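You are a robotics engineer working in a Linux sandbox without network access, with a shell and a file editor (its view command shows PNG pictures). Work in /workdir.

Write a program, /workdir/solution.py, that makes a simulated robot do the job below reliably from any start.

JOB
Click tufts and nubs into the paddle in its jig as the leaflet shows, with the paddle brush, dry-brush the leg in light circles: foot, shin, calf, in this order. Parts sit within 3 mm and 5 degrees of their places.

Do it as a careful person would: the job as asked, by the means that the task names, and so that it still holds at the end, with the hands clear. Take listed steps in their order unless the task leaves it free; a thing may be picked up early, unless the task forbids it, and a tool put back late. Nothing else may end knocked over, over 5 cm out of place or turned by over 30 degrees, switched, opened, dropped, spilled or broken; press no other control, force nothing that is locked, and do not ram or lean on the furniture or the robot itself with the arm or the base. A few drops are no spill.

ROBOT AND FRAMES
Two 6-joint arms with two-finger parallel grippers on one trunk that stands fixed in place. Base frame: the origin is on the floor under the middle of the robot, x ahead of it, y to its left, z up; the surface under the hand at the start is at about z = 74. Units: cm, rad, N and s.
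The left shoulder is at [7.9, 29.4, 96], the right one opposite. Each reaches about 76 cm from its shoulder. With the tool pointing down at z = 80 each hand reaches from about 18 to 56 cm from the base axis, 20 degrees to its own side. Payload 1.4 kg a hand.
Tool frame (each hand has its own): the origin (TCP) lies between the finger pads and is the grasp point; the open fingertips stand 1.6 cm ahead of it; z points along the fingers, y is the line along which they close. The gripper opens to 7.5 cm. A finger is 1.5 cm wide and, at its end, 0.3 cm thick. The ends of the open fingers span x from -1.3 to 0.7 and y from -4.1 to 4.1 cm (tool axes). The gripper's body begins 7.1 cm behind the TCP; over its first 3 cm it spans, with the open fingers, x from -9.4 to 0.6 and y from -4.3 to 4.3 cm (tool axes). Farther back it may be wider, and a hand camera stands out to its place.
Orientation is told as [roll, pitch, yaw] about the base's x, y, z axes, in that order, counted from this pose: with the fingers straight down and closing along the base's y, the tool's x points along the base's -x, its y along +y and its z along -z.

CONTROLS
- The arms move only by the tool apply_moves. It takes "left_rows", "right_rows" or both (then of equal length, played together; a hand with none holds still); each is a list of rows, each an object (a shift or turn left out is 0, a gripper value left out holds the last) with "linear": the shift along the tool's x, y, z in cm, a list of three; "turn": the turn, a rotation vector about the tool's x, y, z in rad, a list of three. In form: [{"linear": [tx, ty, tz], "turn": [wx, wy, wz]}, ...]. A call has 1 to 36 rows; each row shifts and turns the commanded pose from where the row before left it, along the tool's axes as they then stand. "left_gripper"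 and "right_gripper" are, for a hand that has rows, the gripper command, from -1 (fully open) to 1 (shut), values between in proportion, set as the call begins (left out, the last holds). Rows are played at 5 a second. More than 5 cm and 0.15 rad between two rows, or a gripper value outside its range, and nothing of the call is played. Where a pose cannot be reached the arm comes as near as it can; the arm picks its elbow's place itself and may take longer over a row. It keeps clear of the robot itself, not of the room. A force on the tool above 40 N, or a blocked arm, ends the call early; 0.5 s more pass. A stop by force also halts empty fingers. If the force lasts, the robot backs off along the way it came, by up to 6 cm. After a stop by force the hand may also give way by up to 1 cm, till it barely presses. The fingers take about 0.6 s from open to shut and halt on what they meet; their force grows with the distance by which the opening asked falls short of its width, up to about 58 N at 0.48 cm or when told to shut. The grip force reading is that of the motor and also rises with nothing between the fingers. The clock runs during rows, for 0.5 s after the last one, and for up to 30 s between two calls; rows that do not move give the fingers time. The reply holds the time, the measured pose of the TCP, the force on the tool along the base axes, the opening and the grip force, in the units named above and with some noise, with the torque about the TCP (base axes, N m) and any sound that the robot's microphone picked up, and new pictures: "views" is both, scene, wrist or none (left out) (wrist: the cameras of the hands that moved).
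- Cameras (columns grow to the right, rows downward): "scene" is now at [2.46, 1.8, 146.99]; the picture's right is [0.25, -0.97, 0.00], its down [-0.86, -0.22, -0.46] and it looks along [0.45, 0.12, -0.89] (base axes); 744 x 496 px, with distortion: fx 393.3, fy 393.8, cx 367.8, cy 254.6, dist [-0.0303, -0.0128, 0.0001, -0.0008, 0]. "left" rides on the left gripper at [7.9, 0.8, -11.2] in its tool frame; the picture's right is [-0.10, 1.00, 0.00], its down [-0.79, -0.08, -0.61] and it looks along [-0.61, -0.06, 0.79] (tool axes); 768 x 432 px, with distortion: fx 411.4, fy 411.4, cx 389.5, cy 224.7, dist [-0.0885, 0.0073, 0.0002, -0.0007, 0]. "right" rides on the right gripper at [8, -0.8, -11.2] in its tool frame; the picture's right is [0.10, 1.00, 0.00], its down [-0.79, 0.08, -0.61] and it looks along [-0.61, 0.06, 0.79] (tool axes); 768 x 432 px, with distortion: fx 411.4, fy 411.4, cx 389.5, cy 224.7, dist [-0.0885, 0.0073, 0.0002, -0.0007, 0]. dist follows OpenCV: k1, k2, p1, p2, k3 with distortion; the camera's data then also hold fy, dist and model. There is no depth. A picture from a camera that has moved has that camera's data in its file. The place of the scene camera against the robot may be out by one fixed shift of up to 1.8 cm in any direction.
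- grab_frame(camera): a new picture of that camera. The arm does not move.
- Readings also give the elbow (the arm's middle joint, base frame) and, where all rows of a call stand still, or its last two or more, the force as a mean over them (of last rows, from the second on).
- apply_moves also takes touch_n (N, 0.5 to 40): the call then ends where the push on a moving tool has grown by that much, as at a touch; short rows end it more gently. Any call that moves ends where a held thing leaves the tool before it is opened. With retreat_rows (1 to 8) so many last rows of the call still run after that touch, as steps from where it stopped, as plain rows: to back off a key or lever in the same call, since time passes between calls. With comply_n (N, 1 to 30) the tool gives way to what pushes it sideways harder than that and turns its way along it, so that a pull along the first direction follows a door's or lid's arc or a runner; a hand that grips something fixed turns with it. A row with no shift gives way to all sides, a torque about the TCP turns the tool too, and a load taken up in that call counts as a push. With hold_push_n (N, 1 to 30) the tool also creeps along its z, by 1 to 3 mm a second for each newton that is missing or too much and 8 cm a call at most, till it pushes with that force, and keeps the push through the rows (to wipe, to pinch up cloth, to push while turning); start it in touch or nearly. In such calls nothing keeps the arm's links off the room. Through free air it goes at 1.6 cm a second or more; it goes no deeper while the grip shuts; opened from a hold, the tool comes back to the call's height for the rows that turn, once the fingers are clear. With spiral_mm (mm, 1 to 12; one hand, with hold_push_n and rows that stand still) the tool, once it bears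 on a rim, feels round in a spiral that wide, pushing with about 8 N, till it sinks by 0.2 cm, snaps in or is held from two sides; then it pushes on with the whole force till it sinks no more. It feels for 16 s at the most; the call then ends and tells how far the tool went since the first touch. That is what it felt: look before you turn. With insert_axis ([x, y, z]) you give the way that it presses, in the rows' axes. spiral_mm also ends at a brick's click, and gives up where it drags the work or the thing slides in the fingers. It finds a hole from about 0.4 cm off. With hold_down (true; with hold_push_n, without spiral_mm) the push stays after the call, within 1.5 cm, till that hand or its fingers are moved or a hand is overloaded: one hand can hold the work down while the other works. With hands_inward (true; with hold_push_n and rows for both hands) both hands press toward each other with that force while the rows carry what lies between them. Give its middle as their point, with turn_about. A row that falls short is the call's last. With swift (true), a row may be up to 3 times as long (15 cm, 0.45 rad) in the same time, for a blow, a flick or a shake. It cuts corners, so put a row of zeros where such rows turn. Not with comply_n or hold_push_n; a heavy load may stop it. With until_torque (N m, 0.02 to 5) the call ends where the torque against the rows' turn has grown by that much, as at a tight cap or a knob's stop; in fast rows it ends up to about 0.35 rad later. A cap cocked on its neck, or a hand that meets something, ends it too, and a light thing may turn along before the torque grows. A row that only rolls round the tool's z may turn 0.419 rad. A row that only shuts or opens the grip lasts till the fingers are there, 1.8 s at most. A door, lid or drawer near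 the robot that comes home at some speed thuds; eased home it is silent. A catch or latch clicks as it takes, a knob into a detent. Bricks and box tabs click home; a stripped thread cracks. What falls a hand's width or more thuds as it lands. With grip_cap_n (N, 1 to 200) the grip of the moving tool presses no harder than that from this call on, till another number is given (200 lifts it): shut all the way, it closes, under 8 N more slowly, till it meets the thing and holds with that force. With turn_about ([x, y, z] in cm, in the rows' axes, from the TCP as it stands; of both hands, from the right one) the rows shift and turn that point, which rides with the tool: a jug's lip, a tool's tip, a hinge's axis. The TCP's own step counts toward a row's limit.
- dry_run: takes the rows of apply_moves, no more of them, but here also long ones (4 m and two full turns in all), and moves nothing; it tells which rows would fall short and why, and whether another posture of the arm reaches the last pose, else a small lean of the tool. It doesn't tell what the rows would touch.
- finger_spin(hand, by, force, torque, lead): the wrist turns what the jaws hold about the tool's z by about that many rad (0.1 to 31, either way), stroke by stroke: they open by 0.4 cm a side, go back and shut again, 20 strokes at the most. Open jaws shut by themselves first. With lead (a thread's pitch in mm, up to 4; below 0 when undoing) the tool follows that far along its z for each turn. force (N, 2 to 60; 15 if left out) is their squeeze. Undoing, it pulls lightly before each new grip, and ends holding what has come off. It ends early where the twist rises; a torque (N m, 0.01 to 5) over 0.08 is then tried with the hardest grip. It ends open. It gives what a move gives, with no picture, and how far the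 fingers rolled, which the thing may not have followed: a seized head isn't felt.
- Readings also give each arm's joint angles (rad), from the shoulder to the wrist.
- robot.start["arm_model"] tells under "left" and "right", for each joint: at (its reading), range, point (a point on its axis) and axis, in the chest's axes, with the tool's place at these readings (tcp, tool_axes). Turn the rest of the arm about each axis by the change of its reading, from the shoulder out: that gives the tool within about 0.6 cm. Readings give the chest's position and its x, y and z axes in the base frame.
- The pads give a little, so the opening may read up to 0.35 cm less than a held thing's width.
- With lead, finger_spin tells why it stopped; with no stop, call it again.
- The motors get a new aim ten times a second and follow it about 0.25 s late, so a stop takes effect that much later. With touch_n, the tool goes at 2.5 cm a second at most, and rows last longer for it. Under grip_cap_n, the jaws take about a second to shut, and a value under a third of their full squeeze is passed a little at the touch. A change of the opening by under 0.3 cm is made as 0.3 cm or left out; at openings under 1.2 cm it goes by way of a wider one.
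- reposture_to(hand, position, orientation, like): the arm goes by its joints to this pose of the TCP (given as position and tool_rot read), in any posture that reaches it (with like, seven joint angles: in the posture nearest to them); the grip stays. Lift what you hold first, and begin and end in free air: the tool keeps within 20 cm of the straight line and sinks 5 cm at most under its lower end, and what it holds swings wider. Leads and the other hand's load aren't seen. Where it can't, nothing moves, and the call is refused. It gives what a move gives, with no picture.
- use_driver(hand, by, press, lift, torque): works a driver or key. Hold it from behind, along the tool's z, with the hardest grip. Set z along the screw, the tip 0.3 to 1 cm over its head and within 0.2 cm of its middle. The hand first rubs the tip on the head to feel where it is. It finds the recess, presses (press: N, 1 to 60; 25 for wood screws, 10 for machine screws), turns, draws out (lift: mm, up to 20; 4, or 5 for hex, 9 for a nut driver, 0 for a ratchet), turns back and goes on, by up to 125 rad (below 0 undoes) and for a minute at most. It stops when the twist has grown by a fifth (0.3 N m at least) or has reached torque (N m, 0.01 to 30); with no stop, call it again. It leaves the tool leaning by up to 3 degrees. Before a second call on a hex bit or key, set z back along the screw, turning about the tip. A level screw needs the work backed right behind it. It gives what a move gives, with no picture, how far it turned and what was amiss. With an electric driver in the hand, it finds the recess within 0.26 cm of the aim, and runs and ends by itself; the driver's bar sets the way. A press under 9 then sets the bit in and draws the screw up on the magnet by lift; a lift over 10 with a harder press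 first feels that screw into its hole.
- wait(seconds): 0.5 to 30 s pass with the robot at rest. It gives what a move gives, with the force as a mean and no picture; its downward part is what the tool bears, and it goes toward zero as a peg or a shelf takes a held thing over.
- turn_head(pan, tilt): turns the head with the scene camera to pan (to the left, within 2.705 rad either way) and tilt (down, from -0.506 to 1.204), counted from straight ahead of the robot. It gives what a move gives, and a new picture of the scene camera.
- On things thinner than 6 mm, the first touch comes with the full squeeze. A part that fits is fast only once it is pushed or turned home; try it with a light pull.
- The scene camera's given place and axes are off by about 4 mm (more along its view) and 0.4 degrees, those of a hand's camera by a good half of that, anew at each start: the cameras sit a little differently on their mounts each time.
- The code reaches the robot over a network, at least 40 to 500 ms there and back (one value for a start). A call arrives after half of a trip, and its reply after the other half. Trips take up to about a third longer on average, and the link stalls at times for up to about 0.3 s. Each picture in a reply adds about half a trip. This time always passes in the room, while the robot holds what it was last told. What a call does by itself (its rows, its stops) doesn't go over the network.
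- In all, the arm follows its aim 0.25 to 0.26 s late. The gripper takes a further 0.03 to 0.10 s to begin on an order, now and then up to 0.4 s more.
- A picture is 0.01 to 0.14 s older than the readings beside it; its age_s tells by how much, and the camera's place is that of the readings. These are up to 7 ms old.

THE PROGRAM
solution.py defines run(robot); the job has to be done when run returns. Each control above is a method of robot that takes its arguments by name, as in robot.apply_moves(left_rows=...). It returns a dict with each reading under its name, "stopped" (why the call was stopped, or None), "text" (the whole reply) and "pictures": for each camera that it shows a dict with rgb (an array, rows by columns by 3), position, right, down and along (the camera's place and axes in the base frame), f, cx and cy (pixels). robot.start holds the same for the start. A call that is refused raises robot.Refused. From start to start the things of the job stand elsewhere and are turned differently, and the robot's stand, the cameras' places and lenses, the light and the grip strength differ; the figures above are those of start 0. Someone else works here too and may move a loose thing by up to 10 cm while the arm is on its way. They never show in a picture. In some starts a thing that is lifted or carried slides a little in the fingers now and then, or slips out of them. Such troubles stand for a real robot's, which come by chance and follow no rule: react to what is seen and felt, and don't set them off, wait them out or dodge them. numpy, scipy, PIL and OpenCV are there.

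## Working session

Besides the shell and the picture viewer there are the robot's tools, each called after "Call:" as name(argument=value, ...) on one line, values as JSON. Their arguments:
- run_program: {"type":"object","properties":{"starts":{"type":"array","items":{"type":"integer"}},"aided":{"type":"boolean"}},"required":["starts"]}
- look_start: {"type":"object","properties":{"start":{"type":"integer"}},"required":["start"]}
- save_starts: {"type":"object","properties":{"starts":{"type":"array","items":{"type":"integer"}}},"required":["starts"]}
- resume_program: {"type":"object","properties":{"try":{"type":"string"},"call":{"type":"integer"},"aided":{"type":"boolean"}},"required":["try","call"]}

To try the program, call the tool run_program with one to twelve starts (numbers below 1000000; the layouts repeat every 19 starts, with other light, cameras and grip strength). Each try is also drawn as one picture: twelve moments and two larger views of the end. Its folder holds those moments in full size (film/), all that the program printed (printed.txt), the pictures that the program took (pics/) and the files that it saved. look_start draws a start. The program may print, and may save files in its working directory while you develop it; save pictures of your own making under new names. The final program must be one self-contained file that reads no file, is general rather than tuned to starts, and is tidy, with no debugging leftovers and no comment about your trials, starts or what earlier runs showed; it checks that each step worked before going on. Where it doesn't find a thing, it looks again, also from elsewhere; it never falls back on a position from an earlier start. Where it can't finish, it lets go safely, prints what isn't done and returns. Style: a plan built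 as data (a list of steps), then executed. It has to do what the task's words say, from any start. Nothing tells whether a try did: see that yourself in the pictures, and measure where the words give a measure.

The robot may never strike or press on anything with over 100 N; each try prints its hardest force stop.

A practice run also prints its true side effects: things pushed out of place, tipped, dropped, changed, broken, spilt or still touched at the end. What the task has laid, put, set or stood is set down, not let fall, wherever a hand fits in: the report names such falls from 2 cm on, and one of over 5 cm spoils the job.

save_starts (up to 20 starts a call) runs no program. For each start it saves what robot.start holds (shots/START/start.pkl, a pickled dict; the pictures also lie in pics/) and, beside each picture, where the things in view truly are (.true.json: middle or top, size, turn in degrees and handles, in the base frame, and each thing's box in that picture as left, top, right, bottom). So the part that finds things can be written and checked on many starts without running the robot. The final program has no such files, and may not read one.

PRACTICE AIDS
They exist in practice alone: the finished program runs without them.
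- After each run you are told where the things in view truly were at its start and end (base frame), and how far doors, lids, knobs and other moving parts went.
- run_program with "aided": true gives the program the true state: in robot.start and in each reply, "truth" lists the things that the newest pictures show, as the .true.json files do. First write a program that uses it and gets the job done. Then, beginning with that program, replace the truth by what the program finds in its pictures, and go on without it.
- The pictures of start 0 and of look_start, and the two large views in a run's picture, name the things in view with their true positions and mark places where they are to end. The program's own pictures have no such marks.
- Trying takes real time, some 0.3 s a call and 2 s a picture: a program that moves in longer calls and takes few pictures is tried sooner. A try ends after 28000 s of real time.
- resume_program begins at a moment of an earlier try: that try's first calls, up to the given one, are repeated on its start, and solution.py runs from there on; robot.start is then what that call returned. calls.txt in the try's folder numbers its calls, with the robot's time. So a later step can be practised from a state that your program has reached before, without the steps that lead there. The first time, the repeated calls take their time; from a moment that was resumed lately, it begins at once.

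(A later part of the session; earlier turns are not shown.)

```bash
cd /workdir; cat dev/p6_brush.py
```

```text
# ---------------------------------------------------------------- handling the brush

HANDLE_Z = -0.8                       # the handle's middle, from the paddle's face
ROUND_HANDLE = 4.7                    # the opening with which a hand comes to the handle
CLOSING_HAND = np.vstack([hand_points(ROUND_HANDLE), hand_points(1.5)])
FACE_DOWN = rot([np.pi, 0, 0])
FREE_SPOTS = ((-12.5, 1), (-12, -14), (-7, -14))            # level ground for the paddle's head

# A tool pose in the paddle's frame, the way from which the hand comes, the opening it reads, and
# whether the grip serves only to lay the brush down better.
Grip = namedtuple("Grip", "tool way width makeshift", defaults=[False])


def handle_grip(side, lean, along, camera_to_head):
    """A grip from the paddle's face (side 0), back (2) or edges (1, 3), the fingers leaning toward its head."""
    about = rot([side * np.pi / 2, 0, 0])
    axes = about @ tool_axes(0, lean) @ rot(UP * np.pi * camera_to_head)
    return Grip(pose((along, 0, HANDLE_Z), axes), about[:, 2], 1.55 if side % 2 else 2.34)


FACE_GRIP = handle_grip(0, 0.35, -15.1, False)
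BACK_GRIP = handle_grip(2, 0.75, -13.5, True)    # leaning far, the soft wrist cushions the bristles
NECK_GRIP = Grip(pose((-7.3, 0, HANDLE_Z), rot(UP * 0.25) @ rot([-np.pi / 2, 0, 0])), np.array([0, -1, 0]), 1.5)
LEANS = np.linspace(-0.6, 0.6, 7)
PICK_UP_GRIPS = (
    [FACE_GRIP] + [handle_grip(0, lean, -17.3, False) for lean in LEANS[4:]]
    + [handle_grip(2, lean, along + 3 * lean, True) for lean in LEANS[:6] for along in (-17, -15.3)]
    + [handle_grip(*grip)._replace(makeshift=True) for grip in product(range(4), LEANS, (-9.5, -14), (False, True))])


def holding(brush, grip, distance=0.0):
    """The tool's pose for a grip on the brush at a pose, or so far short of it."""
    return brush @ pose(grip.way * distance) @ grip.tool


def meeting_place(bench, grip):
    """The brush's pose at which the hands pass it to each other, pitched to suit the left hand's grip."""
    tilt = np.arctan2(grip.tool[0, 2], -grip.tool[2, 2]) % (2 * np.pi)
    axes = rot(UP * -0.6) @ rot([-0.25, 0, 0]) @ rot([0, 0.9 * (tilt - 0.4), 0])
    return bench.right.base @ pose(bench.right.pivots[0] + (34, 38, 6.5), axes) @ pose(-NECK_GRIP.tool[:3, 3])


def carry(bench, frame, pace=0.6, ease=False):
    """Queues a move of the held brush to a pose."""
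    return bench.paddle.holder.to(frame @ inverse(bench.paddle.offset), pace, ease)


def find_brush(bench, arm, reaches=(45, 9), freedom=(0.5, 0.03), least=0.5):
    """Corrects from a hand's picture where the brush is; how much of its outline shows, 0 if it isn't seen."""
    bench.view, bench.viewer = bench.link.view(arm.side), arm
    brush = bench.paddle
    solids = bench.brush_solids(arm.camera[:3, 3])
    hands = bench.other(arm).fingers + arm.fingers
    middle = start = brush.frame @ pose((-10, 0, HANDLE_Z))
    for reach in reaches:
        fit = bench.fit(placed(solids, middle @ inverse(start)), middle, freedom, reach, front=hands)
        middle = fit.frame
    if fit.support < least:
        return 0.0
    brush.put(middle @ inverse(start) @ brush.frame, brush.holder)
    return fit.support


def find_swung_brush(bench, arm):
    """Finds the brush in the other hand, however it has swung between the fingers."""
    brush, gripped, fits = bench.paddle, bench.paddle.offset, []
    for swing in sorted(np.linspace(-0.9, 0.9, 13), key=abs):
        brush.offset = pose(axes=rot([0, swing, 0])) @ gripped
        fits.append((find_brush(bench, arm, (90, 21, 9), (0.5, 0.05)), brush.offset))
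    found, brush.offset = max(fits, key=first)
    return found


def close_on_handle(bench, arm, grip):
    """Grips the handle; then the hand that held it before lets go."""
    brush, giver = bench.paddle, bench.paddle.holder
    arm.pause(2).play(0)
    if not -0.35 < arm.opening - grip.width < 0.45:
        raise Failed(f"the {arm.side} hand missed the handle")
    slid = gap(pose(), inverse(arm.frame) @ holding(brush.frame, grip)) * (1, 0, 1, 0, 1, 0)
    brush.put(arm.frame @ moved(pose(), slid) @ inverse(grip.tool), arm)
    brush.astray, bench.grip = False, grip
    if giver:
        giver.play(ROUND_HANDLE)


def look_around(bench, arm):
    """Checks the hand's place against the leg or the board, whichever it is over, if they show."""
    over_leg = apply(inverse(bench.leg), arm.frame[:3, 3])[1] > -14
    return look_at_leg(bench, arm) if over_leg else bench.look(arm)


def way_to_handle(bench):
    """The arm and grip for the brush as it lies, and the tool's pose in the brush's frame: that of
    the grip, rolled about the handle and raised as far as the ground asks for."""
    brush, options = bench.paddle, []
    relief = Relief(scenery(bench, brush) + [s for s in bench.brush_solids(UP) if s.name not in ("handle", "cord")])
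    for grip, roll in product(PICK_UP_GRIPS, (0, 0.2, -0.2, 0.4, -0.4)):
        if brush.frame[2, :3] @ grip.way > 0.5:
            tool = brush.frame @ moved(grip.tool, np.array([0, 0, 0, roll, 0, 0]))
            height = max(0, 0.1 - relief.gaps(apply(tool, CLOSING_HAND)).min())
            drawback = 0.7 * (grip is not FACE_GRIP) + 3 * grip.makeshift - 0.3 * grip.tool[0, 2]
            if height < 1.8:
                options.append((1.3 * height ** 2 + 4 * abs(roll) + drawback, grip, raised(tool, height)))
    for arm, (_, grip, tool) in product(bench.arms, sorted(options, key=first)):
        if arm.reaches(tool) and arm.reaches(raised(tool, 5)):
            return arm, grip if arm is bench.left else grip._replace(makeshift=True), inverse(brush.frame) @ tool
    raise Failed("the brush lies so that no hand can take it")


def take_brush(bench):
    """Takes the brush up from where it lies, as deep between the fingers as there is room."""
    brush, astray = bench.paddle, bench.paddle.astray
    if astray:
        find_stray_brush(bench)
    arm, grip, tool = way_to_handle(bench)
    park(bench, bench.other(arm))
    way = UP @ brush.frame[:3, :3] @ tool[:3, :3] * (1, 0, 1)       # upward, but between the fingers
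    for distance, pace in ((8, 0.8), (3, 0.4)):
        arm.to(brush.frame @ tool @ pose(way * distance / norm(way)), pace).pause().play(ROUND_HANDLE, views="wrist")
        (find_brush if astray else must_look)(bench, arm)
    arm.nudge(brush.frame @ tool).play()
    close_on_handle(bench, arm, grip)
    arm.rise(2, 0.15).rise(3).pause().play(views="wrist")
    if not astray:
        bench.look(arm)
    find_brush(bench, arm, (12, 6))


def lay_brush_down(bench):
    """Lays the held brush on a free spot, turned to suit the left hand as far as the wrist allows."""
    brush, arm = bench.paddle, bench.paddle.holder
    relief, options = Relief(scenery(bench, brush)), []
    points = np.vstack([solid.points for solid in bench.brush_solids(UP)] + [apply(arm.frame, CLOSING_HAND)])
    for spot, turn, side, roll in product(FREE_SPOTS, np.arange(-3, 3.1, 0.3), (0, 2), (0, 0.6, -0.6)):
        axes = rot(UP * (bench.left.bearing(spot) + turn)) @ rot([0, side * np.pi / 2, 0]) @ rot([roll, 0, 0])
        frame = pose((*spot, 0), axes)
        frame = raised(frame, -relief.gaps(apply(frame @ inverse(brush.frame), points)).min())
        tool = frame @ inverse(brush.offset)
        if tool[2, 2] < -0.3 and arm.reaches(tool) and arm.reaches(raised(tool, 8)):
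            handy = bench.left.reaches(holding(frame, handle_grip(side, 0.4, -15.8, side == 2)))
            options.append((abs(turn) + relief.gaps(frame[None, :3, 3])[0] - 2 * handy, tool))
    if not options:
        raise Failed("there is no place for the brush")
    tool = min(options, key=first)[1]
    arm.rise(3).to(raised(tool, 8), 0.6).pause().to(raised(tool, 3), 0.3).pause().play(views="wrist")
    look_around(bench, arm)
    arm.nudge(tool).play()
    brush.lose()
    arm.play(ROUND_HANDLE)
    arm.shift(-6 * arm.frame[:3, 2]).play()


def take_over(bench, arm, grip, distance):
    """A hand comes from a distance to the brush, as its camera shows it, and takes it from the other."""
    brush, found = bench.paddle, True
    for _ in range(4):
        spot = holding(brush.frame, grip, distance if found else distance + 7)
        arm.to(spot, 0.5).pause().play(ROUND_HANDLE, views="wrist")
        found = find_brush(bench, arm, least=0.6) or find_swung_brush(bench, arm)
        if found and norm(gap(spot, holding(brush.frame, grip, distance))[:3]) < 1.5:
            break
    else:
        raise Failed(f"the {arm.side} hand's camera doesn't find the brush")
    for _ in range(3):
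        arm.nudge(holding(brush.frame, grip), pace=0.3).play(views="wrist")
        find_brush(bench, arm, (9,))
        if norm(arm.miss(holding(brush.frame, grip))) < 0.4:
            break
    close_on_handle(bench, arm, grip)


def hold_brush(bench, grip):
    """Gets the brush into the left hand with a grip. To turn it over, the right hand takes it
    by its neck and swings it round for the left to grip anew."""
    left, right, brush = bench.left, bench.right, bench.paddle
    for _ in range(3):
        if not brush.holder:
            take_brush(bench)
        if not bench.grip.makeshift:
            break
        lay_brush_down(bench)
    else:
        raise Failed("the brush doesn't come to lie the right way round")
    if bench.grip is grip:
        return
    if brush.holder is left:
        old = bench.grip
        if old is BACK_GRIP:
            hold_over_foot(bench)
        else:
            left.rise(8, 0.8)
        carry(bench, meeting_place(bench, old)).pause().play()
        right.to(holding(brush.frame, NECK_GRIP, 14))
        take_over(bench, right, NECK_GRIP, 6)
        left.shift(4 * brush.frame[:3, :3] @ old.way).pause()
    left.to(holding(meeting_place(bench, FACE_GRIP) @ pose((-10, 0, 0)), FACE_GRIP, 3), 0.7).play(ROUND_HANDLE)
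    carry(bench, meeting_place(bench, grip)).pause().play()
    find_brush(bench, left)
    take_over(bench, left, grip, 4)
    right.to(holding(brush.frame, NECK_GRIP, 5), 0.4).to(holding(brush.frame, NECK_GRIP, 14)).play()
    park(bench, right)
    if grip is BACK_GRIP:
        hold_over_foot(bench)


def lies_in_jig(brush):
    """The jig leaves the paddle more play along the handle than across it."""
    change = gap(IN_JIG, brush.frame)
    return norm(change[:3] * (0.7, 1, 1)) < 0.55 and norm(change[3:5]) < 0.06


def put_back(bench):
    """Lays the brush into its jig. Low down it hides the jig, so the last bit goes by the readings."""
    arm, brush = bench.left, bench.paddle
    hold_brush(bench, FACE_GRIP)
    for height in (10, 5):
        carry(bench, raised(IN_JIG, height), ease=height < 10).pause().play(views="wrist")
        must_look(bench, arm)
        find_brush(bench, arm, (21, 6))
    for height in (3.5, 2.2, 1.3, -0.1):
        arm.nudge(raised(IN_JIG, height) @ inverse(brush.offset), brush.offset[:3, 3], ease=height > 2).play()
        if height > 3:
            bench.look(arm)
    brush.put(IN_JIG)
    brush.lose()
    arm.play(ROUND_HANDLE)
    arm.rise(5).to(holding(IN_JIG @ pose((9, 0, 0)), FACE_GRIP, 11), 0.7).pause().play(views="wrist")
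    must_look(bench, arm)
    if not (find_brush(bench, arm, (21, 6)) and lies_in_jig(brush)):
        raise Failed("the brush doesn't lie flat in its jig")
    brush.astray = False
```

```bash
cd /workdir; cat dev/p9_plan.py; cat dev/build.sh; wc -l dev/p*.py
```

```text
# ---------------------------------------------------------------- the plan

ATTEMPTS = 6
PLAN = (
    [("check the hand cameras", find_cameras, ()), ("find the board", find_board, ()), ("find the leg", find_leg, ())]
    + [(f"check the {side} hand against the board", survey, (side,)) for side in ("right", "left")]
    + [(f"click a {kind} part into the {hole} hole", click_in, (kind, hole)) for kind, hole in LEAFLET]
    + [("see where the leg lies now", find_leg, ()),
       ("take the brush", hold_brush, (FACE_GRIP,)),
       ("turn the bristles down", hold_brush, (BACK_GRIP,))]
    + [(f"brush the {patch}", brush_patch, (patch,)) for patch in ("foot", "shin", "calf")]
    + [("turn the bristles up", hold_brush, (FACE_GRIP,)),
       ("put the brush back", put_back, ()),
       ("make sure that all parts are still in", click_in, LEAFLET[-1]),
       ("take the hands away", clear_hands, ())]
)


def carry_out(bench, title, step, arguments):
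    """Does a step, anew after a mishap; False if it can't be done."""
    for attempt in range(ATTEMPTS):
        try:
            if attempt:
                recover(bench)
            if attempt > 1 and bench.paddle.holder:     # it may have slid in the fingers
                lay_brush_down(bench)
            step(bench, *arguments)
            return True
        except Failed as mishap:
            print(f"Mishap while trying to {title}: {mishap}.")
    return False


def run(robot):
    bench = Bench(robot)
    for index, entry in enumerate(PLAN):
        if not carry_out(bench, *entry):
            let_go(bench)
            print("Not done: " + "; ".join(title for title, _, _ in PLAN[index:]) + ".")
            return
    print("Done.")
#!/bin/bash
# build.sh [extra dev files...]  -> solution.py ; "final" for no debug tail
cd /workdir
cat dev/p[0-9]_*.py > solution.py
if [ "$1" != final ]; then cat dev/z_debug.py "$@" >> solution.py; fi
python3 -c "exec(open('solution.py').read())" && wc -l solution.py
mkdir -p old; cp solution.py old/sol_$(date +%H%M%S).py
  216 dev/p1_geometry.py
  152 dev/p2_vision.py
  245 dev/p3_arm.py
  243 dev/p4_bench.py
  326 dev/p5_assembly.py
  234 dev/p6_brush.py
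  107 dev/p7_leg.py
  323 dev/p8_mishaps.py
   43 dev/p9_plan.py
   17 dev/plot.py
 1906 total
```

```bash
cd /workdir; grep -n "IN_JIG" dev/p*.py | head -30; tail -5 dev/p7_leg.py | cat -A | tail -5; for f in dev/p[0-9]_*.py; do echo "== $f"; head -3 $f | cut -c1-80; echo ...; tail -3 $f | cut -c1-80; done
```

```text
dev/p1_geometry.py:99:IN_JIG = pose((0, 0, FACE_Z))                 # the paddle's frame lies on its face
dev/p4_bench.py:36:        self.paddle = Thing("paddle", IN_JIG)
dev/p4_bench.py:93:                self.paddle.put(IN_JIG @ pose(axes=rot(UP * turn)))
dev/p4_bench.py:101:            on_board = self.fit(board, IN_JIG, level(0.2, 0.015), 6, front=paddle + hand)
dev/p4_bench.py:104:                self.paddle.put(IN_JIG @ inverse(on_board.frame) @ on_paddle.frame)
dev/p4_bench.py:169:    model = BOARD + masking(placed(PADDLE, IN_JIG))
dev/p4_bench.py:198:            seen = view.frame @ board @ IN_JIG
dev/p4_bench.py:199:            base = IN_JIG @ inverse(pose(seen[:3, 3], rot(UP * heading_of(seen[:3, 0]))))
dev/p6_brush.py:209:    change = gap(IN_JIG, brush.frame)
dev/p6_brush.py:218:        carry(bench, raised(IN_JIG, height), ease=height < 10).pause().play(views="wrist")
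dev/p6_brush.py:222:        arm.nudge(raised(IN_JIG, height) @ inverse(brush.offset), brush.offset[:3, 3], ease=height > 2).play()
dev/p6_brush.py:225:    brush.put(IN_JIG)
dev/p6_brush.py:228:    arm.rise(5).to(holding(IN_JIG @ pose((9, 0, 0)), FACE_GRIP, 11), 0.7).pause().play(views="wrist")
        if not inspect(bench, patch):$
            return$
    raise Failed("the flakes don't come off")$
$
$
== dev/p1_geometry.py
"""Assemble the paddle brush in its jig, dry-brush the practice leg, put the bru

The arms' readings are off by degrees, so every fine move is guided by a hand ca
...
    return np.vstack(np.kron(np.kron(shares, shares), shares) @ pieces)


== dev/p2_vision.py
# ---------------------------------------------------------------- fitting outli

CHANNELS = np.array([[0.25, 0.25, 0.25], [0.7, 0, -0.7], [0.45, -0.9, 0.45]], np
...
    return sorted(solids, key=lambda s: -norm(s.points.mean(0) - eye))


== dev/p3_arm.py
# ---------------------------------------------------------------- the arms

JOINTS = [0, 1, 3, 4, 5, 6]           # the third reading belongs to no joint
...
        return apply(goal, point) - apply(self.frame, point)


== dev/p4_bench.py
# ---------------------------------------------------------------- where everyth

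WRIST_BENDS = sorted(product((0, -0.11, 0.11), repeat=3), key=norm)[1:]
...
                   for row, column in zip(*linear_sum_assignment(costs))]


== dev/p5_assembly.py
# ---------------------------------------------------------------- clicking the 

CARRY_Z = 83.3    # a carried part's foot clears the fitted tufts at this height
...
            press_home(bench, hole)
    if bench.link.clicks < len(bench.filled):
        raise Failed("a part doesn't click home")
== dev/p6_brush.py
# ---------------------------------------------------------------- handling the 

HANDLE_Z = -0.8                       # the handle's middle, from the paddle's f
...
    brush.astray = False


== dev/p7_leg.py
# ---------------------------------------------------------------- brushing the 

BRISTLES = np.array([0.5, 0, HEIGHT["pale"] - PEG])    # the middle of their end
...
    raise Failed("the flakes don't come off")


== dev/p8_mishaps.py


# ---------------------------------------------------------------- after a misha
...
            arm.play(ROUND_HANDLE)
    with suppress(Failed):
        clear_hands(bench)
== dev/p9_plan.py


# ---------------------------------------------------------------- the plan
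...
            print("Not done: " + "; ".join(title for title, _, _ in PLAN[index:]
            return
    print("Done.")
```

```bash
cd /workdir; cat dev/p3_arm.py; cat dev/e8.py; cat dev/r0.py
```

```text
# ---------------------------------------------------------------- the arms

JOINTS = [0, 1, 3, 4, 5, 6]           # the third reading belongs to no joint
FINGERTIP = np.array([0, 0, 1.55])
WIDE, EMPTY = 7.5, 0.6                # the widest opening, and one that holds nothing
PLAY = np.array([0.008, 0.012, 0, 0, 0, 0])          # a turn that takes up the shoulder's play
GIVE = 0.01 / np.array([270, 270, 270, 28, 20, 20])  # how far each joint gives, rad per N cm


class Link:
    """The robot's controls and its newest readings."""

    def __init__(self, robot):
        self.robot, self.reply = robot, robot.start
        self.clicks = 0                 # parts heard to snap in, less those heard to pop out

    def __call__(self, control, **arguments):
        try:
            self.reply = {**self.reply, **getattr(self.robot, control)(**arguments)}
        except self.robot.Refused as refusal:
            raise Failed(f"{control} was refused: {refusal}") from None
        self.clicks += self.reply["text"].count("snap") - self.reply["text"].count("pop")
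        return self.reply

    def view(self, camera):
        if camera not in self.reply["pictures"]:
            self("grab_frame", camera=camera)
        return View(self.reply["pictures"][camera])


class Arm:
    """One arm. Goals are true poses in the board's frame; moves are queued, then played."""

    def __init__(self, link, side):
        self.link, self.side = link, side
        model, chest = link.reply["arm_model"][side], np.array(link.reply["chest position"], float)
        self.zero, self.limits, pivots, axes = (np.array(model[key], float)[JOINTS]
                                                for key in ("at", "range", "point", "axis"))
        self.pivots, self.axes = pivots + chest, axes / norm(axes, axis=1, keepdims=True)
        self.zero_tool = pose(model["tcp"] + chest, Rotation.from_matrix(np.array(model["tool_axes"]).T).as_matrix())
        self.base = pose()              # the robot's base, seen from the board
        self.offsets = np.zeros(6)      # what the true joint angles have beyond their readings
        self.doubt = np.diag(np.r_[0.02, 0.012, 0.012, 0.07, 0.07, 0.07, 1.5, 1.5, 1.0] ** 2)
        self.slack = np.zeros(6)        # what the last picture showed beyond base and offsets
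        self.joints = self.aim = self.solve(self.read, self.zero)[0]    # as read and as commanded
        self.goal, self.command, self.rows = None, self.read, []
        self.eye = inverse(self.read) @ link.view(side).frame
        self.seen_from = None           # where the tool was when it last saw the board

    # ---- readings

    def reading(self, name):
        return np.array(self.link.reply[f"{self.side}_{name}"], float)

    @property
    def read(self):
        axes = Rotation.from_euler("xyz", self.reading("tool_rot")).as_matrix() @ TOOL_DOWN
        return pose(self.reading("position"), axes)

    @property
    def opening(self):
        return float(self.reading("opening"))

    @property
    def push(self):
        """The upward force on the tool, with the joints' friction in it."""
        return self.reading("ft_force")[2]

    @property
    def frame(self):
        return self.bent((0, 0, 0))

    def bent(self, wrist):
        """The tool's pose if the wrist's joints are off by so much more."""
        return moved(self.base @ self.forward(self.joints + self.offsets + (0, 0, 0, *wrist))[0], self.slack)

    @property
    def camera(self):
        return self.frame @ self.eye

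    @property
    def fingers(self):
        return placed(finger_solids(self.opening), self.frame)

    @property
    def shoulder(self):
        return apply(self.base, self.pivots[0])

    def bearing(self, place):
        """The heading from the shoulder to a place."""
        return heading_of(place[:2] - self.shoulder[:2])

    # ---- kinematics

    def forward(self, joints):
        """The tool's pose and Jacobian in the base frame."""
        chain, pivots, axes = pose(), [], []
        for pivot, axis, angle in zip(self.pivots, self.axes, joints - self.zero):
            pivots.append(apply(chain, pivot))
            axes.append(chain[:3, :3] @ axis)
            turn = chain[:3, :3] @ rot(axis * angle)
            chain = pose(pivots[-1] - turn @ pivot, turn)
        tool = chain @ self.zero_tool
        return tool, np.hstack([np.cross(axes, tool[:3, 3] - pivots), axes]).T

    def solve(self, tool, joints, offsets=0.0, margin=0.0):
        """The joint readings that come nearest to a pose in the base frame, and what they lack
        to it. They keep a margin from their limits, and more from a straight elbow."""
        weights = np.array([1, 1, 1, 8, 8, 8])
        low, high = self.limits[:, 0] + margin, self.limits[:, 1] - margin
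        low[2] += margin and margin + 0.38
        for _ in range(30):
            reached, jacobian = self.forward(joints + offsets)
            miss, jacobian = gap(reached, tool) * weights, jacobian * weights[:, None]
            for _ in range(2):
                step = np.linalg.solve(jacobian.T @ jacobian + 0.3 * np.eye(6), jacobian.T @ miss)
                jacobian = jacobian * np.where(step > 0, joints < high, joints > low)
            if norm(step) < 1e-4:
                break
            joints = np.clip(joints + step * min(1, 0.3 / np.abs(step).max()), low, high)
        return joints, miss / weights

    def seed(self, tool):
        """The joint angles from which to solve for a pose in the base frame."""
        if norm(gap(self.command, tool)[3:]) < 1:
            return self.aim
        return np.r_[self.axes[0, 2] * heading_of(tool[:3, 3] - self.pivots[0]), self.zero[1:5], 0]

    def joints_for(self, goal, margin=0.04):
        tool = inverse(self.base) @ moved(goal, -self.slack)
        return self.solve(tool, self.seed(tool), self.offsets, margin)

    def reaches(self, goal):
        """Whether the joints have room to spare there, as they are read and as they truly stand,
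        the wrist keeps clear of the trunk, and the camera of the ledge below the shoulders."""
        joints, lack = self.joints_for(goal, 0.16)
        truly = pose(self.forward(joints)[0][:3, 3], self.base[:3, :3].T @ goal[:3, :3])
        (ahead, aside, _), *camera = apply(truly, [(0, 0, -24), (9, 1.5, -12), (9, -1.5, -12)])
        clear = np.hypot(ahead, max(0, abs(aside) - 8)) > 19 and all(x > 17.5 or z > 89 for x, _, z in camera)
        return (clear and norm(lack) < 0.01 and joints[0] < 1.22
                and norm(self.solve(truly, joints, margin=0.08)[1]) < 0.01)

    def correct(self, seen):
        """Kalman update of the joint offsets and of the base's place from a seen tool pose."""
        change, base = np.zeros(9), self.base
        for _ in range(3):
            tool, jacobian = self.forward(self.joints + self.offsets + change[:6])
            slopes = np.hstack([np.kron(np.eye(2), base[:3, :3]) @ jacobian, np.eye(6, 3)])
            noise = np.diag(np.repeat([0.15, 0.008], 3) ** 2)
            gain = self.doubt @ slopes.T @ np.linalg.inv(slopes @ self.doubt @ slopes.T + noise)
            change = gain @ (gap(pose(change[6:]) @ base @ tool, seen) + slopes @ change)
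        self.offsets, self.base = self.offsets + change[:6], pose(change[6:]) @ base
        self.doubt += np.diag(np.repeat([0.001, 0.006, 0.01], 3) ** 2) - gain @ slopes @ self.doubt
        self.slack = gap(self.base @ self.forward(self.joints + self.offsets)[0], seen)
        self.seen_from = seen[:3, 3]

    # ---- moves

    def queue(self, end, pace=1.0):
        """Rows to a commanded pose, as straight as the arm can go; pace is the share of full speed."""
        start, change = self.command, gap(self.command, end)
        halfway = self.forward((self.aim + self.solve(end, self.seed(end))[0]) / 2)[0]
        if gap(start, halfway)[3:] @ change[3:] < -1:     # the wrist can't roll the short way round
            change[3:] *= 1 - 2 * np.pi / norm(change[3:])
        count = max(1, int(np.ceil(max(norm(change[:3]) / 4.5, norm(change[3:]) / 0.135) / pace)))
        for share in np.arange(1, count + 1) / count:
            self.step_to(self.solve(moved(start, change * share), self.aim, margin=0.03)[0])
        return self

    def step_to(self, joints):
        self.aim, size = joints, 9
        while size > 1:
            step = gap(pose(), inverse(self.command) @ self.forward(joints)[0])
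            size = max(1, norm(step[:3]) / 4.95, norm(step[3:]) / 0.149)
            step = np.r_[np.round(step[:3] / size, 2), np.round(step[3:] / size, 4)]    # as the robot rounds it
            self.command = self.command @ moved(pose(), step)
            self.rows.append({"linear": step[:3].tolist(), "turn": step[3:].tolist()})

    def pause(self, rows=1):
        self.rows += [{"linear": [0, 0, 0]}] * rows
        return self

    def ease_down(self, end, pace):
        """Comes slowly down to a commanded pose, always from the same side, so that the joints'
        play and friction act the same way each time."""
        start = self.solve(raised(end, 1), self.aim, margin=0.03)[0] - PLAY
        return self.queue(self.forward(start)[0], pace).pause().queue(end, 0.07)

    def to(self, goal, pace=1.0, ease=False):
        joints, lack = self.joints_for(goal)
        if norm(lack[:3]) > 1:
            raise Failed(f"the place is out of the {self.side} arm's reach")
        self.goal = goal
        return (self.ease_down if ease else self.queue)(self.forward(joints)[0], pace)

    def shift(self, way, pace=0.4):
        return self.queue(pose(way @ self.base[:3, :3]) @ self.command, pace)

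    def rise(self, height, pace=0.4):
        return self.shift(UP * height, pace)

    def strain(self, force, point=(0, 0, 0)):
        """How far the joints give when a point of the tool exerts a force."""
        tool, jacobian = self.forward(self.joints + self.offsets)
        force = force @ self.base[:3, :3]
        return GIVE * (np.r_[force, np.cross(tool[:3, :3] @ point, force)] @ jacobian)

    def press(self, force, pace=0.15):
        """Adds a force to what the tool exerts on something that stays where it is."""
        return self.queue(self.forward(self.aim + self.strain(force))[0], pace)

    def wiggle(self, force):
        """Leans with a force to each of four sides in turn."""
        for way in np.array([(1, 0, 0), (-2, 0, 0), (1, 1, 0), (0, -2, 0), (0, 1, 0)]):
            self.press(force * way, 0.3).pause()
        return self

    def nudge(self, goal, point=FINGERTIP, pace=0.15, ease=False, gain=1.0):
        """Changes the command by what a point of the tool lacks to its place at the goal. Of what
        it missed the last goal by, only a share is made good. Small turns only unsettle the arm."""
        way = (self.miss(goal, point) - (1 - gain) * self.miss(self.goal, point)) @ self.base[:3, :3]
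        turn = gap(self.frame, goal)[3:] @ self.base[:3, :3]
        axes = rot(turn * (norm(turn) > 0.04)) @ self.command[:3, :3]
        self.goal, end = goal, pose(apply(self.command, point) + way - axes @ point, axes)
        return (self.ease_down if ease else self.queue)(end, pace).pause()

    def play(self, opening=None, **options):
        """Plays the queued rows and sets the opening as they begin."""
        rows, self.rows = self.rows or self.pause().rows, []
        if opening is not None:
            options[self.side + "_gripper"] = float(np.clip(1 - 2 * opening / WIDE, -1, 1))
        for done in range(0, len(rows), 36):
            reply = self.link("apply_moves", **{self.side + "_rows": rows[done:done + 36]}, **options)
            self.joints = self.solve(self.read, self.reading("joint angles")[JOINTS])[0]
            if reply["stopped"] or "out of reach" in reply["text"]:
                self.command, self.aim = self.read, self.joints
                break
        if reply["stopped"]:
            raise Failed(reply["stopped"].split(";")[0])

    def miss(self, goal, point=FINGERTIP):
        """From where a point of the tool is to where it would be at the goal."""
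        return apply(goal, point) - apply(self.frame, point)



def _fl(r,pre,b,p): note('      FLAKY',p,float(r)*100,[round(float(_speckle(b,q))*100,1) for q in PATCHES]); tr(b)
_speckle=speckle
_wrap(None,'speckle',_fl)
_wrap(None,'touch_skin',lambda r,pre,b,s,sag:(note('      TOUCH pitch',np.degrees(gap(pre,b.paddle.offset)[4]),'total',gap(BACK_GRIP.tool,inverse(b.paddle.offset))*[1,1,1,57,57,57],'sag',np.round(sag*1000)),tr(b)),lambda b,*x:b.paddle.offset)
_wrap(None,'find_stray_brush',lambda r,pre,b:tr(b))
_wrap(None,'way_to_handle',lambda r,*a:note('      WAY',r[0].side,r[1] is FACE_GRIP,r[1].makeshift,r[1].way,r[1].tool[0,3],float(np.arcsin(r[1].tool[0,2])),gap(r[1].tool,r[2])))
_wrap(None,'brush_in',lambda r,*a:note('      HEAD',r[:3,3],heading_of(r[:3,0]),r[2,2]))
_wrap(None,'lay_brush_down',lambda r,pre,b:tr(b),lambda b:note('LAY_BRUSH'))

def tr(b):
    T=b.link.reply.get('truth',[])
    for t in T:
        if t['name']=='paddle brush':
            F=inverse(b.left.base)@b.paddle.frame; d=np.subtract(t['centre'],t['handles'][0])
            note('      TRUTH',t['centre'],t['tilt'],t['foot_top_z'],'dir',d/norm(d),'mine',apply(b.paddle.frame,(-7.0,0,-.8)),round(float(np.degrees(angle_between(F[:3,2],UP))),1),F[:3,0]); break
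def assume(b):
    b.parts=[Thing(k,pose()) for k,h in LEAFLET]
    for p,(k,h) in zip(b.parts,LEAFLET): p.put(seat(b,h),b.paddle); b.filled[h]=p
def _fb(r,pre,b,a,*x,**k):
    if sys._getframe(2).f_code.co_name in ('find_stray_brush','find_swung_brush'): _OUT.append(_OUT.pop()+' %.2f'%_S[0]); return
    note('      BRUSH',bool(r),_S[0],gap(pose((-10,0,0)),inverse(pre)@b.paddle.frame@pose((-10,0,0)))*[1,1,1,57,57,57]); tr(b)
_wrap(None,'find_brush',_fb,lambda b,*x,**k:b.paddle.frame)
_wrap(None,'close_on_handle',lambda r,pre,b,a,g:note('      GRIP',gap(g.tool,inverse(b.paddle.offset))*[1,1,1,57,57,57]),lambda b,*x:tr(b))
```

```bash
cd /workdir; sed -n 1,216p dev/p1_geometry.py
```

```text
"""Assemble the paddle brush in its jig, dry-brush the practice leg, put the brush back.

The arms' readings are off by degrees, so every fine move is guided by a hand camera:
outlines of a small 3D model are fitted to the picture. Lengths are in cm. The working
frame is the board's: origin under the middle of the jig, x toward the paddle's tip,
z the height above the floor.
"""
from collections import namedtuple
from contextlib import suppress
from itertools import product
from operator import attrgetter, itemgetter

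import cv2
import numpy as np
from scipy.optimize import linear_sum_assignment
from scipy.spatial.transform import Rotation


class Failed(Exception):
    """A step could not be done."""


# ---------------------------------------------------------------- poses

UP = np.array([0.0, 0.0, 1.0])
TOOL_DOWN = np.diag([-1.0, 1.0, -1.0])
norm = np.linalg.norm
first = itemgetter(0)


def rot(vector):
    return cv2.Rodrigues(np.array(vector, float))[0]


def rotvec(matrix):
    return Rotation.from_matrix(matrix).as_rotvec()


def pose(place=(0, 0, 0), axes=np.eye(3)):
    out = np.eye(4)
    out[:3, :3], out[:3, 3] = axes, place
    return out


def inverse(frame):
    return pose(-frame[:3, :3].T @ frame[:3, 3], frame[:3, :3].T)


def apply(frame, points):
    return np.asarray(points, float) @ frame[:3, :3].T + frame[:3, 3]


def moved(frame, change):
    """The frame shifted by change[:3] and turned about its own origin by change[3:]."""
    return pose(frame[:3, 3] + change[:3], rot(change[3:]) @ frame[:3, :3])


def gap(start, goal):
    """The change with which moved() takes start to goal."""
    return np.r_[goal[:3, 3] - start[:3, 3], rotvec(goal[:3, :3] @ start[:3, :3].T)]


def raised(frame, height):
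    return pose(UP * height) @ frame


def tool_axes(heading, tilt):
    """Fingers closing level, pointing down and leaning by tilt toward the heading."""
    return rot(UP * heading) @ rot([0, -tilt, 0]) @ TOOL_DOWN


def heading_of(vector):
    return float(np.arctan2(vector[1], vector[0]))


def angle_between(a, b):
    return float(np.arctan2(norm(np.cross(a, b)), np.dot(a, b)))


# ---------------------------------------------------------------- the things' shapes

TABLE_Z, BOARD_Z, PLATE_Z = 74.0, 75.4, 76.6  # tops of the table, of the board, of rack and jig
FACE_Z, SKIN_Z = 78.2, 79.17                  # tops of the paddle and of the leg
PEG = 0.7                                     # length of a part's peg
HEIGHT = {"nub": 2.6, "pale": 3.3, "dark": 3.3}
WIDTH = {"nub": 1.4, "pale": 1.8, "dark": 1.8}
HOLES = {
    "middle far": (2.2, 0), "middle": (0, 0), "middle near": (-2.2, 0), "tip": (4.93, 0),
    "first left": (3.55, 1.84), "first right": (3.55, -1.84),
    "second left": (1.29, 2.53), "second right": (1.29, -2.53),
    "third left": (-1.12, 2.49), "third right": (-1.12, -2.49),
    "fourth left": (-3.32, 1.71), "fourth right": (-3.32, -1.71),
}
LEAFLET = (   # which part goes where, in the leaflet's order
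    [("nub", hole) for hole in ("middle far", "middle", "middle near")] + [("pale", "tip")]
    + [("dark", f"{pair} {side}") for pair in ("first", "third") for side in ("right", "left")]
    + [("pale", f"{pair} {side}") for pair in ("second", "fourth") for side in ("right", "left")])
SOCKETS = [(x, y) for x in (-14.3, -6.8, 0.7) for y in (-11.5, -17.0, -22.5, -28.0)]
IN_JIG = pose((0, 0, FACE_Z))                 # the paddle's frame lies on its face
COLOUR = {
    "wood": (215, 175, 115), "hole": (35, 25, 22), "plate": (115, 115, 113),
    "shade": (55, 57, 58), "board": (170, 190, 205), "brass": (165, 120, 35),
    "pale": (195, 175, 120), "dark": (60, 40, 35), "nub": (30, 125, 115), "finger": (45, 43, 40),
    "cord": (215, 190, 140), "card": (235, 230, 215), "skin": (165, 100, 65), "lit dark": (100, 70, 58),
    "lit wood": (250, 215, 145),
}

# A convex piece: its corner points, its colour and how far its outline is trusted.
Solid = namedtuple("Solid", "name points colour trust")


def ring(x, y, z, rx, ry=None, count=28):
    turn = np.arange(count) * 2 * np.pi / count
    return np.c_[x + rx * np.cos(turn), y + (ry or rx) * np.sin(turn), np.full(count, z)]


def rounded(x0, x1, y0, y1, z, radius):
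    """Points round a rectangle with rounded corners, also along its sides."""
    xs, ys = np.linspace(x0 + radius, x1 - radius, 16), np.linspace(y0 + radius, y1 - radius, 16)
    corners = [ring(x, y, z, radius, count=16) for x in xs[[0, -1]] for y in ys[[0, -1]]]
    sides = [(x, y, z) for x in xs for y in (y0, y1)] + [(x, y, z) for x in (x0, x1) for y in ys]
    return np.vstack(corners + [sides])


def box(*spans):
    return np.array(list(product(*spans)), float)


def turned(*profile):
    return np.vstack([ring(0, 0, z, radius) for z, radius in profile])


def placed(solids, frame, name=None):
    return [s._replace(points=apply(frame, s.points), name=s.name if name is None else name) for s in solids]


def masking(solids):
    return [s._replace(trust=0) for s in solids]


def tuft_solids(kind):
    return [Solid("peg", turned((0, 0.42), (0.1, 0.5), (PEG, 0.5)), "brass", 1),
            Solid("ferrule", turned((PEG, 0.73), (1.4, 0.73)), "brass", 1),
            Solid("head", turned((1.4, 0.69), (3.25, 0.93)), kind, 0.4)]


PART = {   # a part's frame lies on the end of its peg
    "pale": tuft_solids("pale"), "dark": tuft_solids("dark"),
    "nub": [Solid("peg", turned((0, 0.42), (0.1, 0.5), (PEG, 0.5)), "nub", 1),
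            Solid("head", turned((PEG, 0.69), (2.12, 0.69), (2.35, 0.54), (2.52, 0.37)), "nub", 1)],
}
RACK, JIG, REST = (-16.78, 3.2, -30.75, -8.82), (-6.78, 7.18, -4.97, 4.97), (-19.85, -18.35, -2.25, 2.25)
PLANK = Solid("plank", box((-22.4, 8.5), (-33.4, 50.5), [BOARD_Z]), "board", 0)
BOARD = (
    [Solid("rack side", np.vstack([rounded(*RACK, z, 0.8) for z in (BOARD_Z, PLATE_Z - 0.1)]), "shade", 0),
     Solid("jig side", np.vstack([rounded(*JIG, z, 0.2) for z in (BOARD_Z, PLATE_Z - 0.1)]), "shade", 0),
     Solid("rest", np.vstack([rounded(*REST, z, 0.15) for z in (BOARD_Z, PLATE_Z - 0.05)]), "shade", 0.3),
     Solid("rack", rounded(*RACK, PLATE_Z - 0.12, 0.8), "plate", 0.4),
     Solid("jig", rounded(*JIG, PLATE_Z - 0.06, 0.2), "plate", 0.4)]
    + [Solid("socket", ring(x, y, PLATE_Z, 0.68), "shade", 0.7) for x, y in SOCKETS]
    + [Solid("pin", turned((PLATE_Z, 0.37), (77.44, 0.37)) + (x, y, 0), "brass", 0.7)
       for x in (-4.09, 4.09) for y in (-3.52, 3.52)])


def handle_piece(x0, x1, proud):
    """A length of the handle; bare wood has a rounded end, the cord stands proud of it."""
    return np.vstack([rounded(x0 + inset * (not proud), x1, inset - 1.2 - proud, 1.2 + proud - inset, z, 0.4)
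                      for z, inset in ((proud, 0.3), (-0.35, 0), (-1.25, 0), (-1.6 - proud, 0.3))])


def slab(*circles):
    """A flat piece of the leg, with a rounded edge, round some circles (x, y, radius)."""
    return np.vstack([ring(x, y, z, radius - inset, count=36) for x, y, radius in circles
                      for z, inset in ((-2.77, 0), (-1.6, 0.12), (-0.5, 0.71), (0, 1.8))])


PADDLE = (
    [Solid("handle", handle_piece(-20.15, -5, 0), "wood", 0.3), Solid("cord", handle_piece(-17.7, -8.6, 0.08), "cord", 0.2),
     Solid("paddle", np.vstack([ring(0.2, 0, z, 6.06 - inset, 3.96 - inset, 64)
                                for z, inset in ((0, 0.23), (-0.25, 0), (-1.3, 0), (-1.6, 0.3))]), "wood", 0.5)]
    + [Solid("hole", ring(x, y, 0, 0.64), "hole", 1) for x, y in HOLES.values()])
LEG = [   # the leg's frame lies over the middle of its card, level with the skin
    Solid("card", np.vstack([rounded(-10, 10, -20, 20, z, 0.1) for z in (-3.77, -2.77)]), "card", 0.5),
    Solid("foot", slab((-4.43, -16.01, 2.85), (7.09, -17.27, 1.85), (-2.88, -13.4, 3.3)), "skin", 1),
    Solid("shin", slab((-0.59, 5.05, 6.05), (-3.25, -12.77, 3.09)), "skin", 1),
    Solid("calf", slab((-0.6, 13.54, 5.77), (-0.59, 5.05, 6.05)), "skin", 1)]
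PATCHES = {"foot": (-0.7, -15.6, 0), "shin": (-1.9, -3.8, 0), "calf": (-0.7, 9.6, 0)}


def finger_solids(opening):
    """The gripper in its tool frame, from cross sections (z, back x, front x, thickness)."""
    sections = [(1.5, -0.57, 0.62, 0.28), (-1.41, -2.81, 0.68, 0.75), (-5.4, -5.6, 0.9, 2.7), (-9, -8, 0.9, 2.7)]
    solids = []
    for side in (-1, 1):
        for name, pieces, trust in (("fingertip", sections[:2], 1), ("finger", sections[1:], 0)):
            points = [(x, side * (opening / 2 + y), z) for z, back, front, thick in pieces
                      for x in (back, front) for y in (0, thick)]
            solids.append(Solid(name, np.array(points), "finger", trust))
    return solids + [Solid("body", box((-9, 1.2), (-4, 4), (-6.6, -9)), "finger", 0)]


def finger_flank(y):
    """A finger as seen from its side, with both ends masked: only its long edges are sure."""
    flank = np.array([(0.72, y, 1.6), (-0.5, y, 1.6), (-6.75, y, -4), (0.63, y, -4)])
    ends = box((-1.6, 1.6), [y], (-0.8, 3)), box((-9, 3), [y], (-3.4, -5))
    return [Solid("flank", flank, "finger", 1)] + [Solid("end", end, "finger", 0) for end in ends]


def hand_points(opening):
    """Points all over the fingers, the gripper's body and its camera, with a little to spare."""
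    pieces = [(s.points - (s.points < 0) * (0.35, 0, 0))[:8] for s in finger_solids(opening)[:4]]
    pieces += [box((-10.1, 1.2), (-4.8, 4.8), (-5.3, -11)), box((5.5, 10.5), (-3.4, 3.4), (-9.5, -13.5))]
    shares = np.linspace((0, 1), (1, 0), 11)
    return np.vstack(np.kron(np.kron(shares, shares), shares) @ pieces)
```

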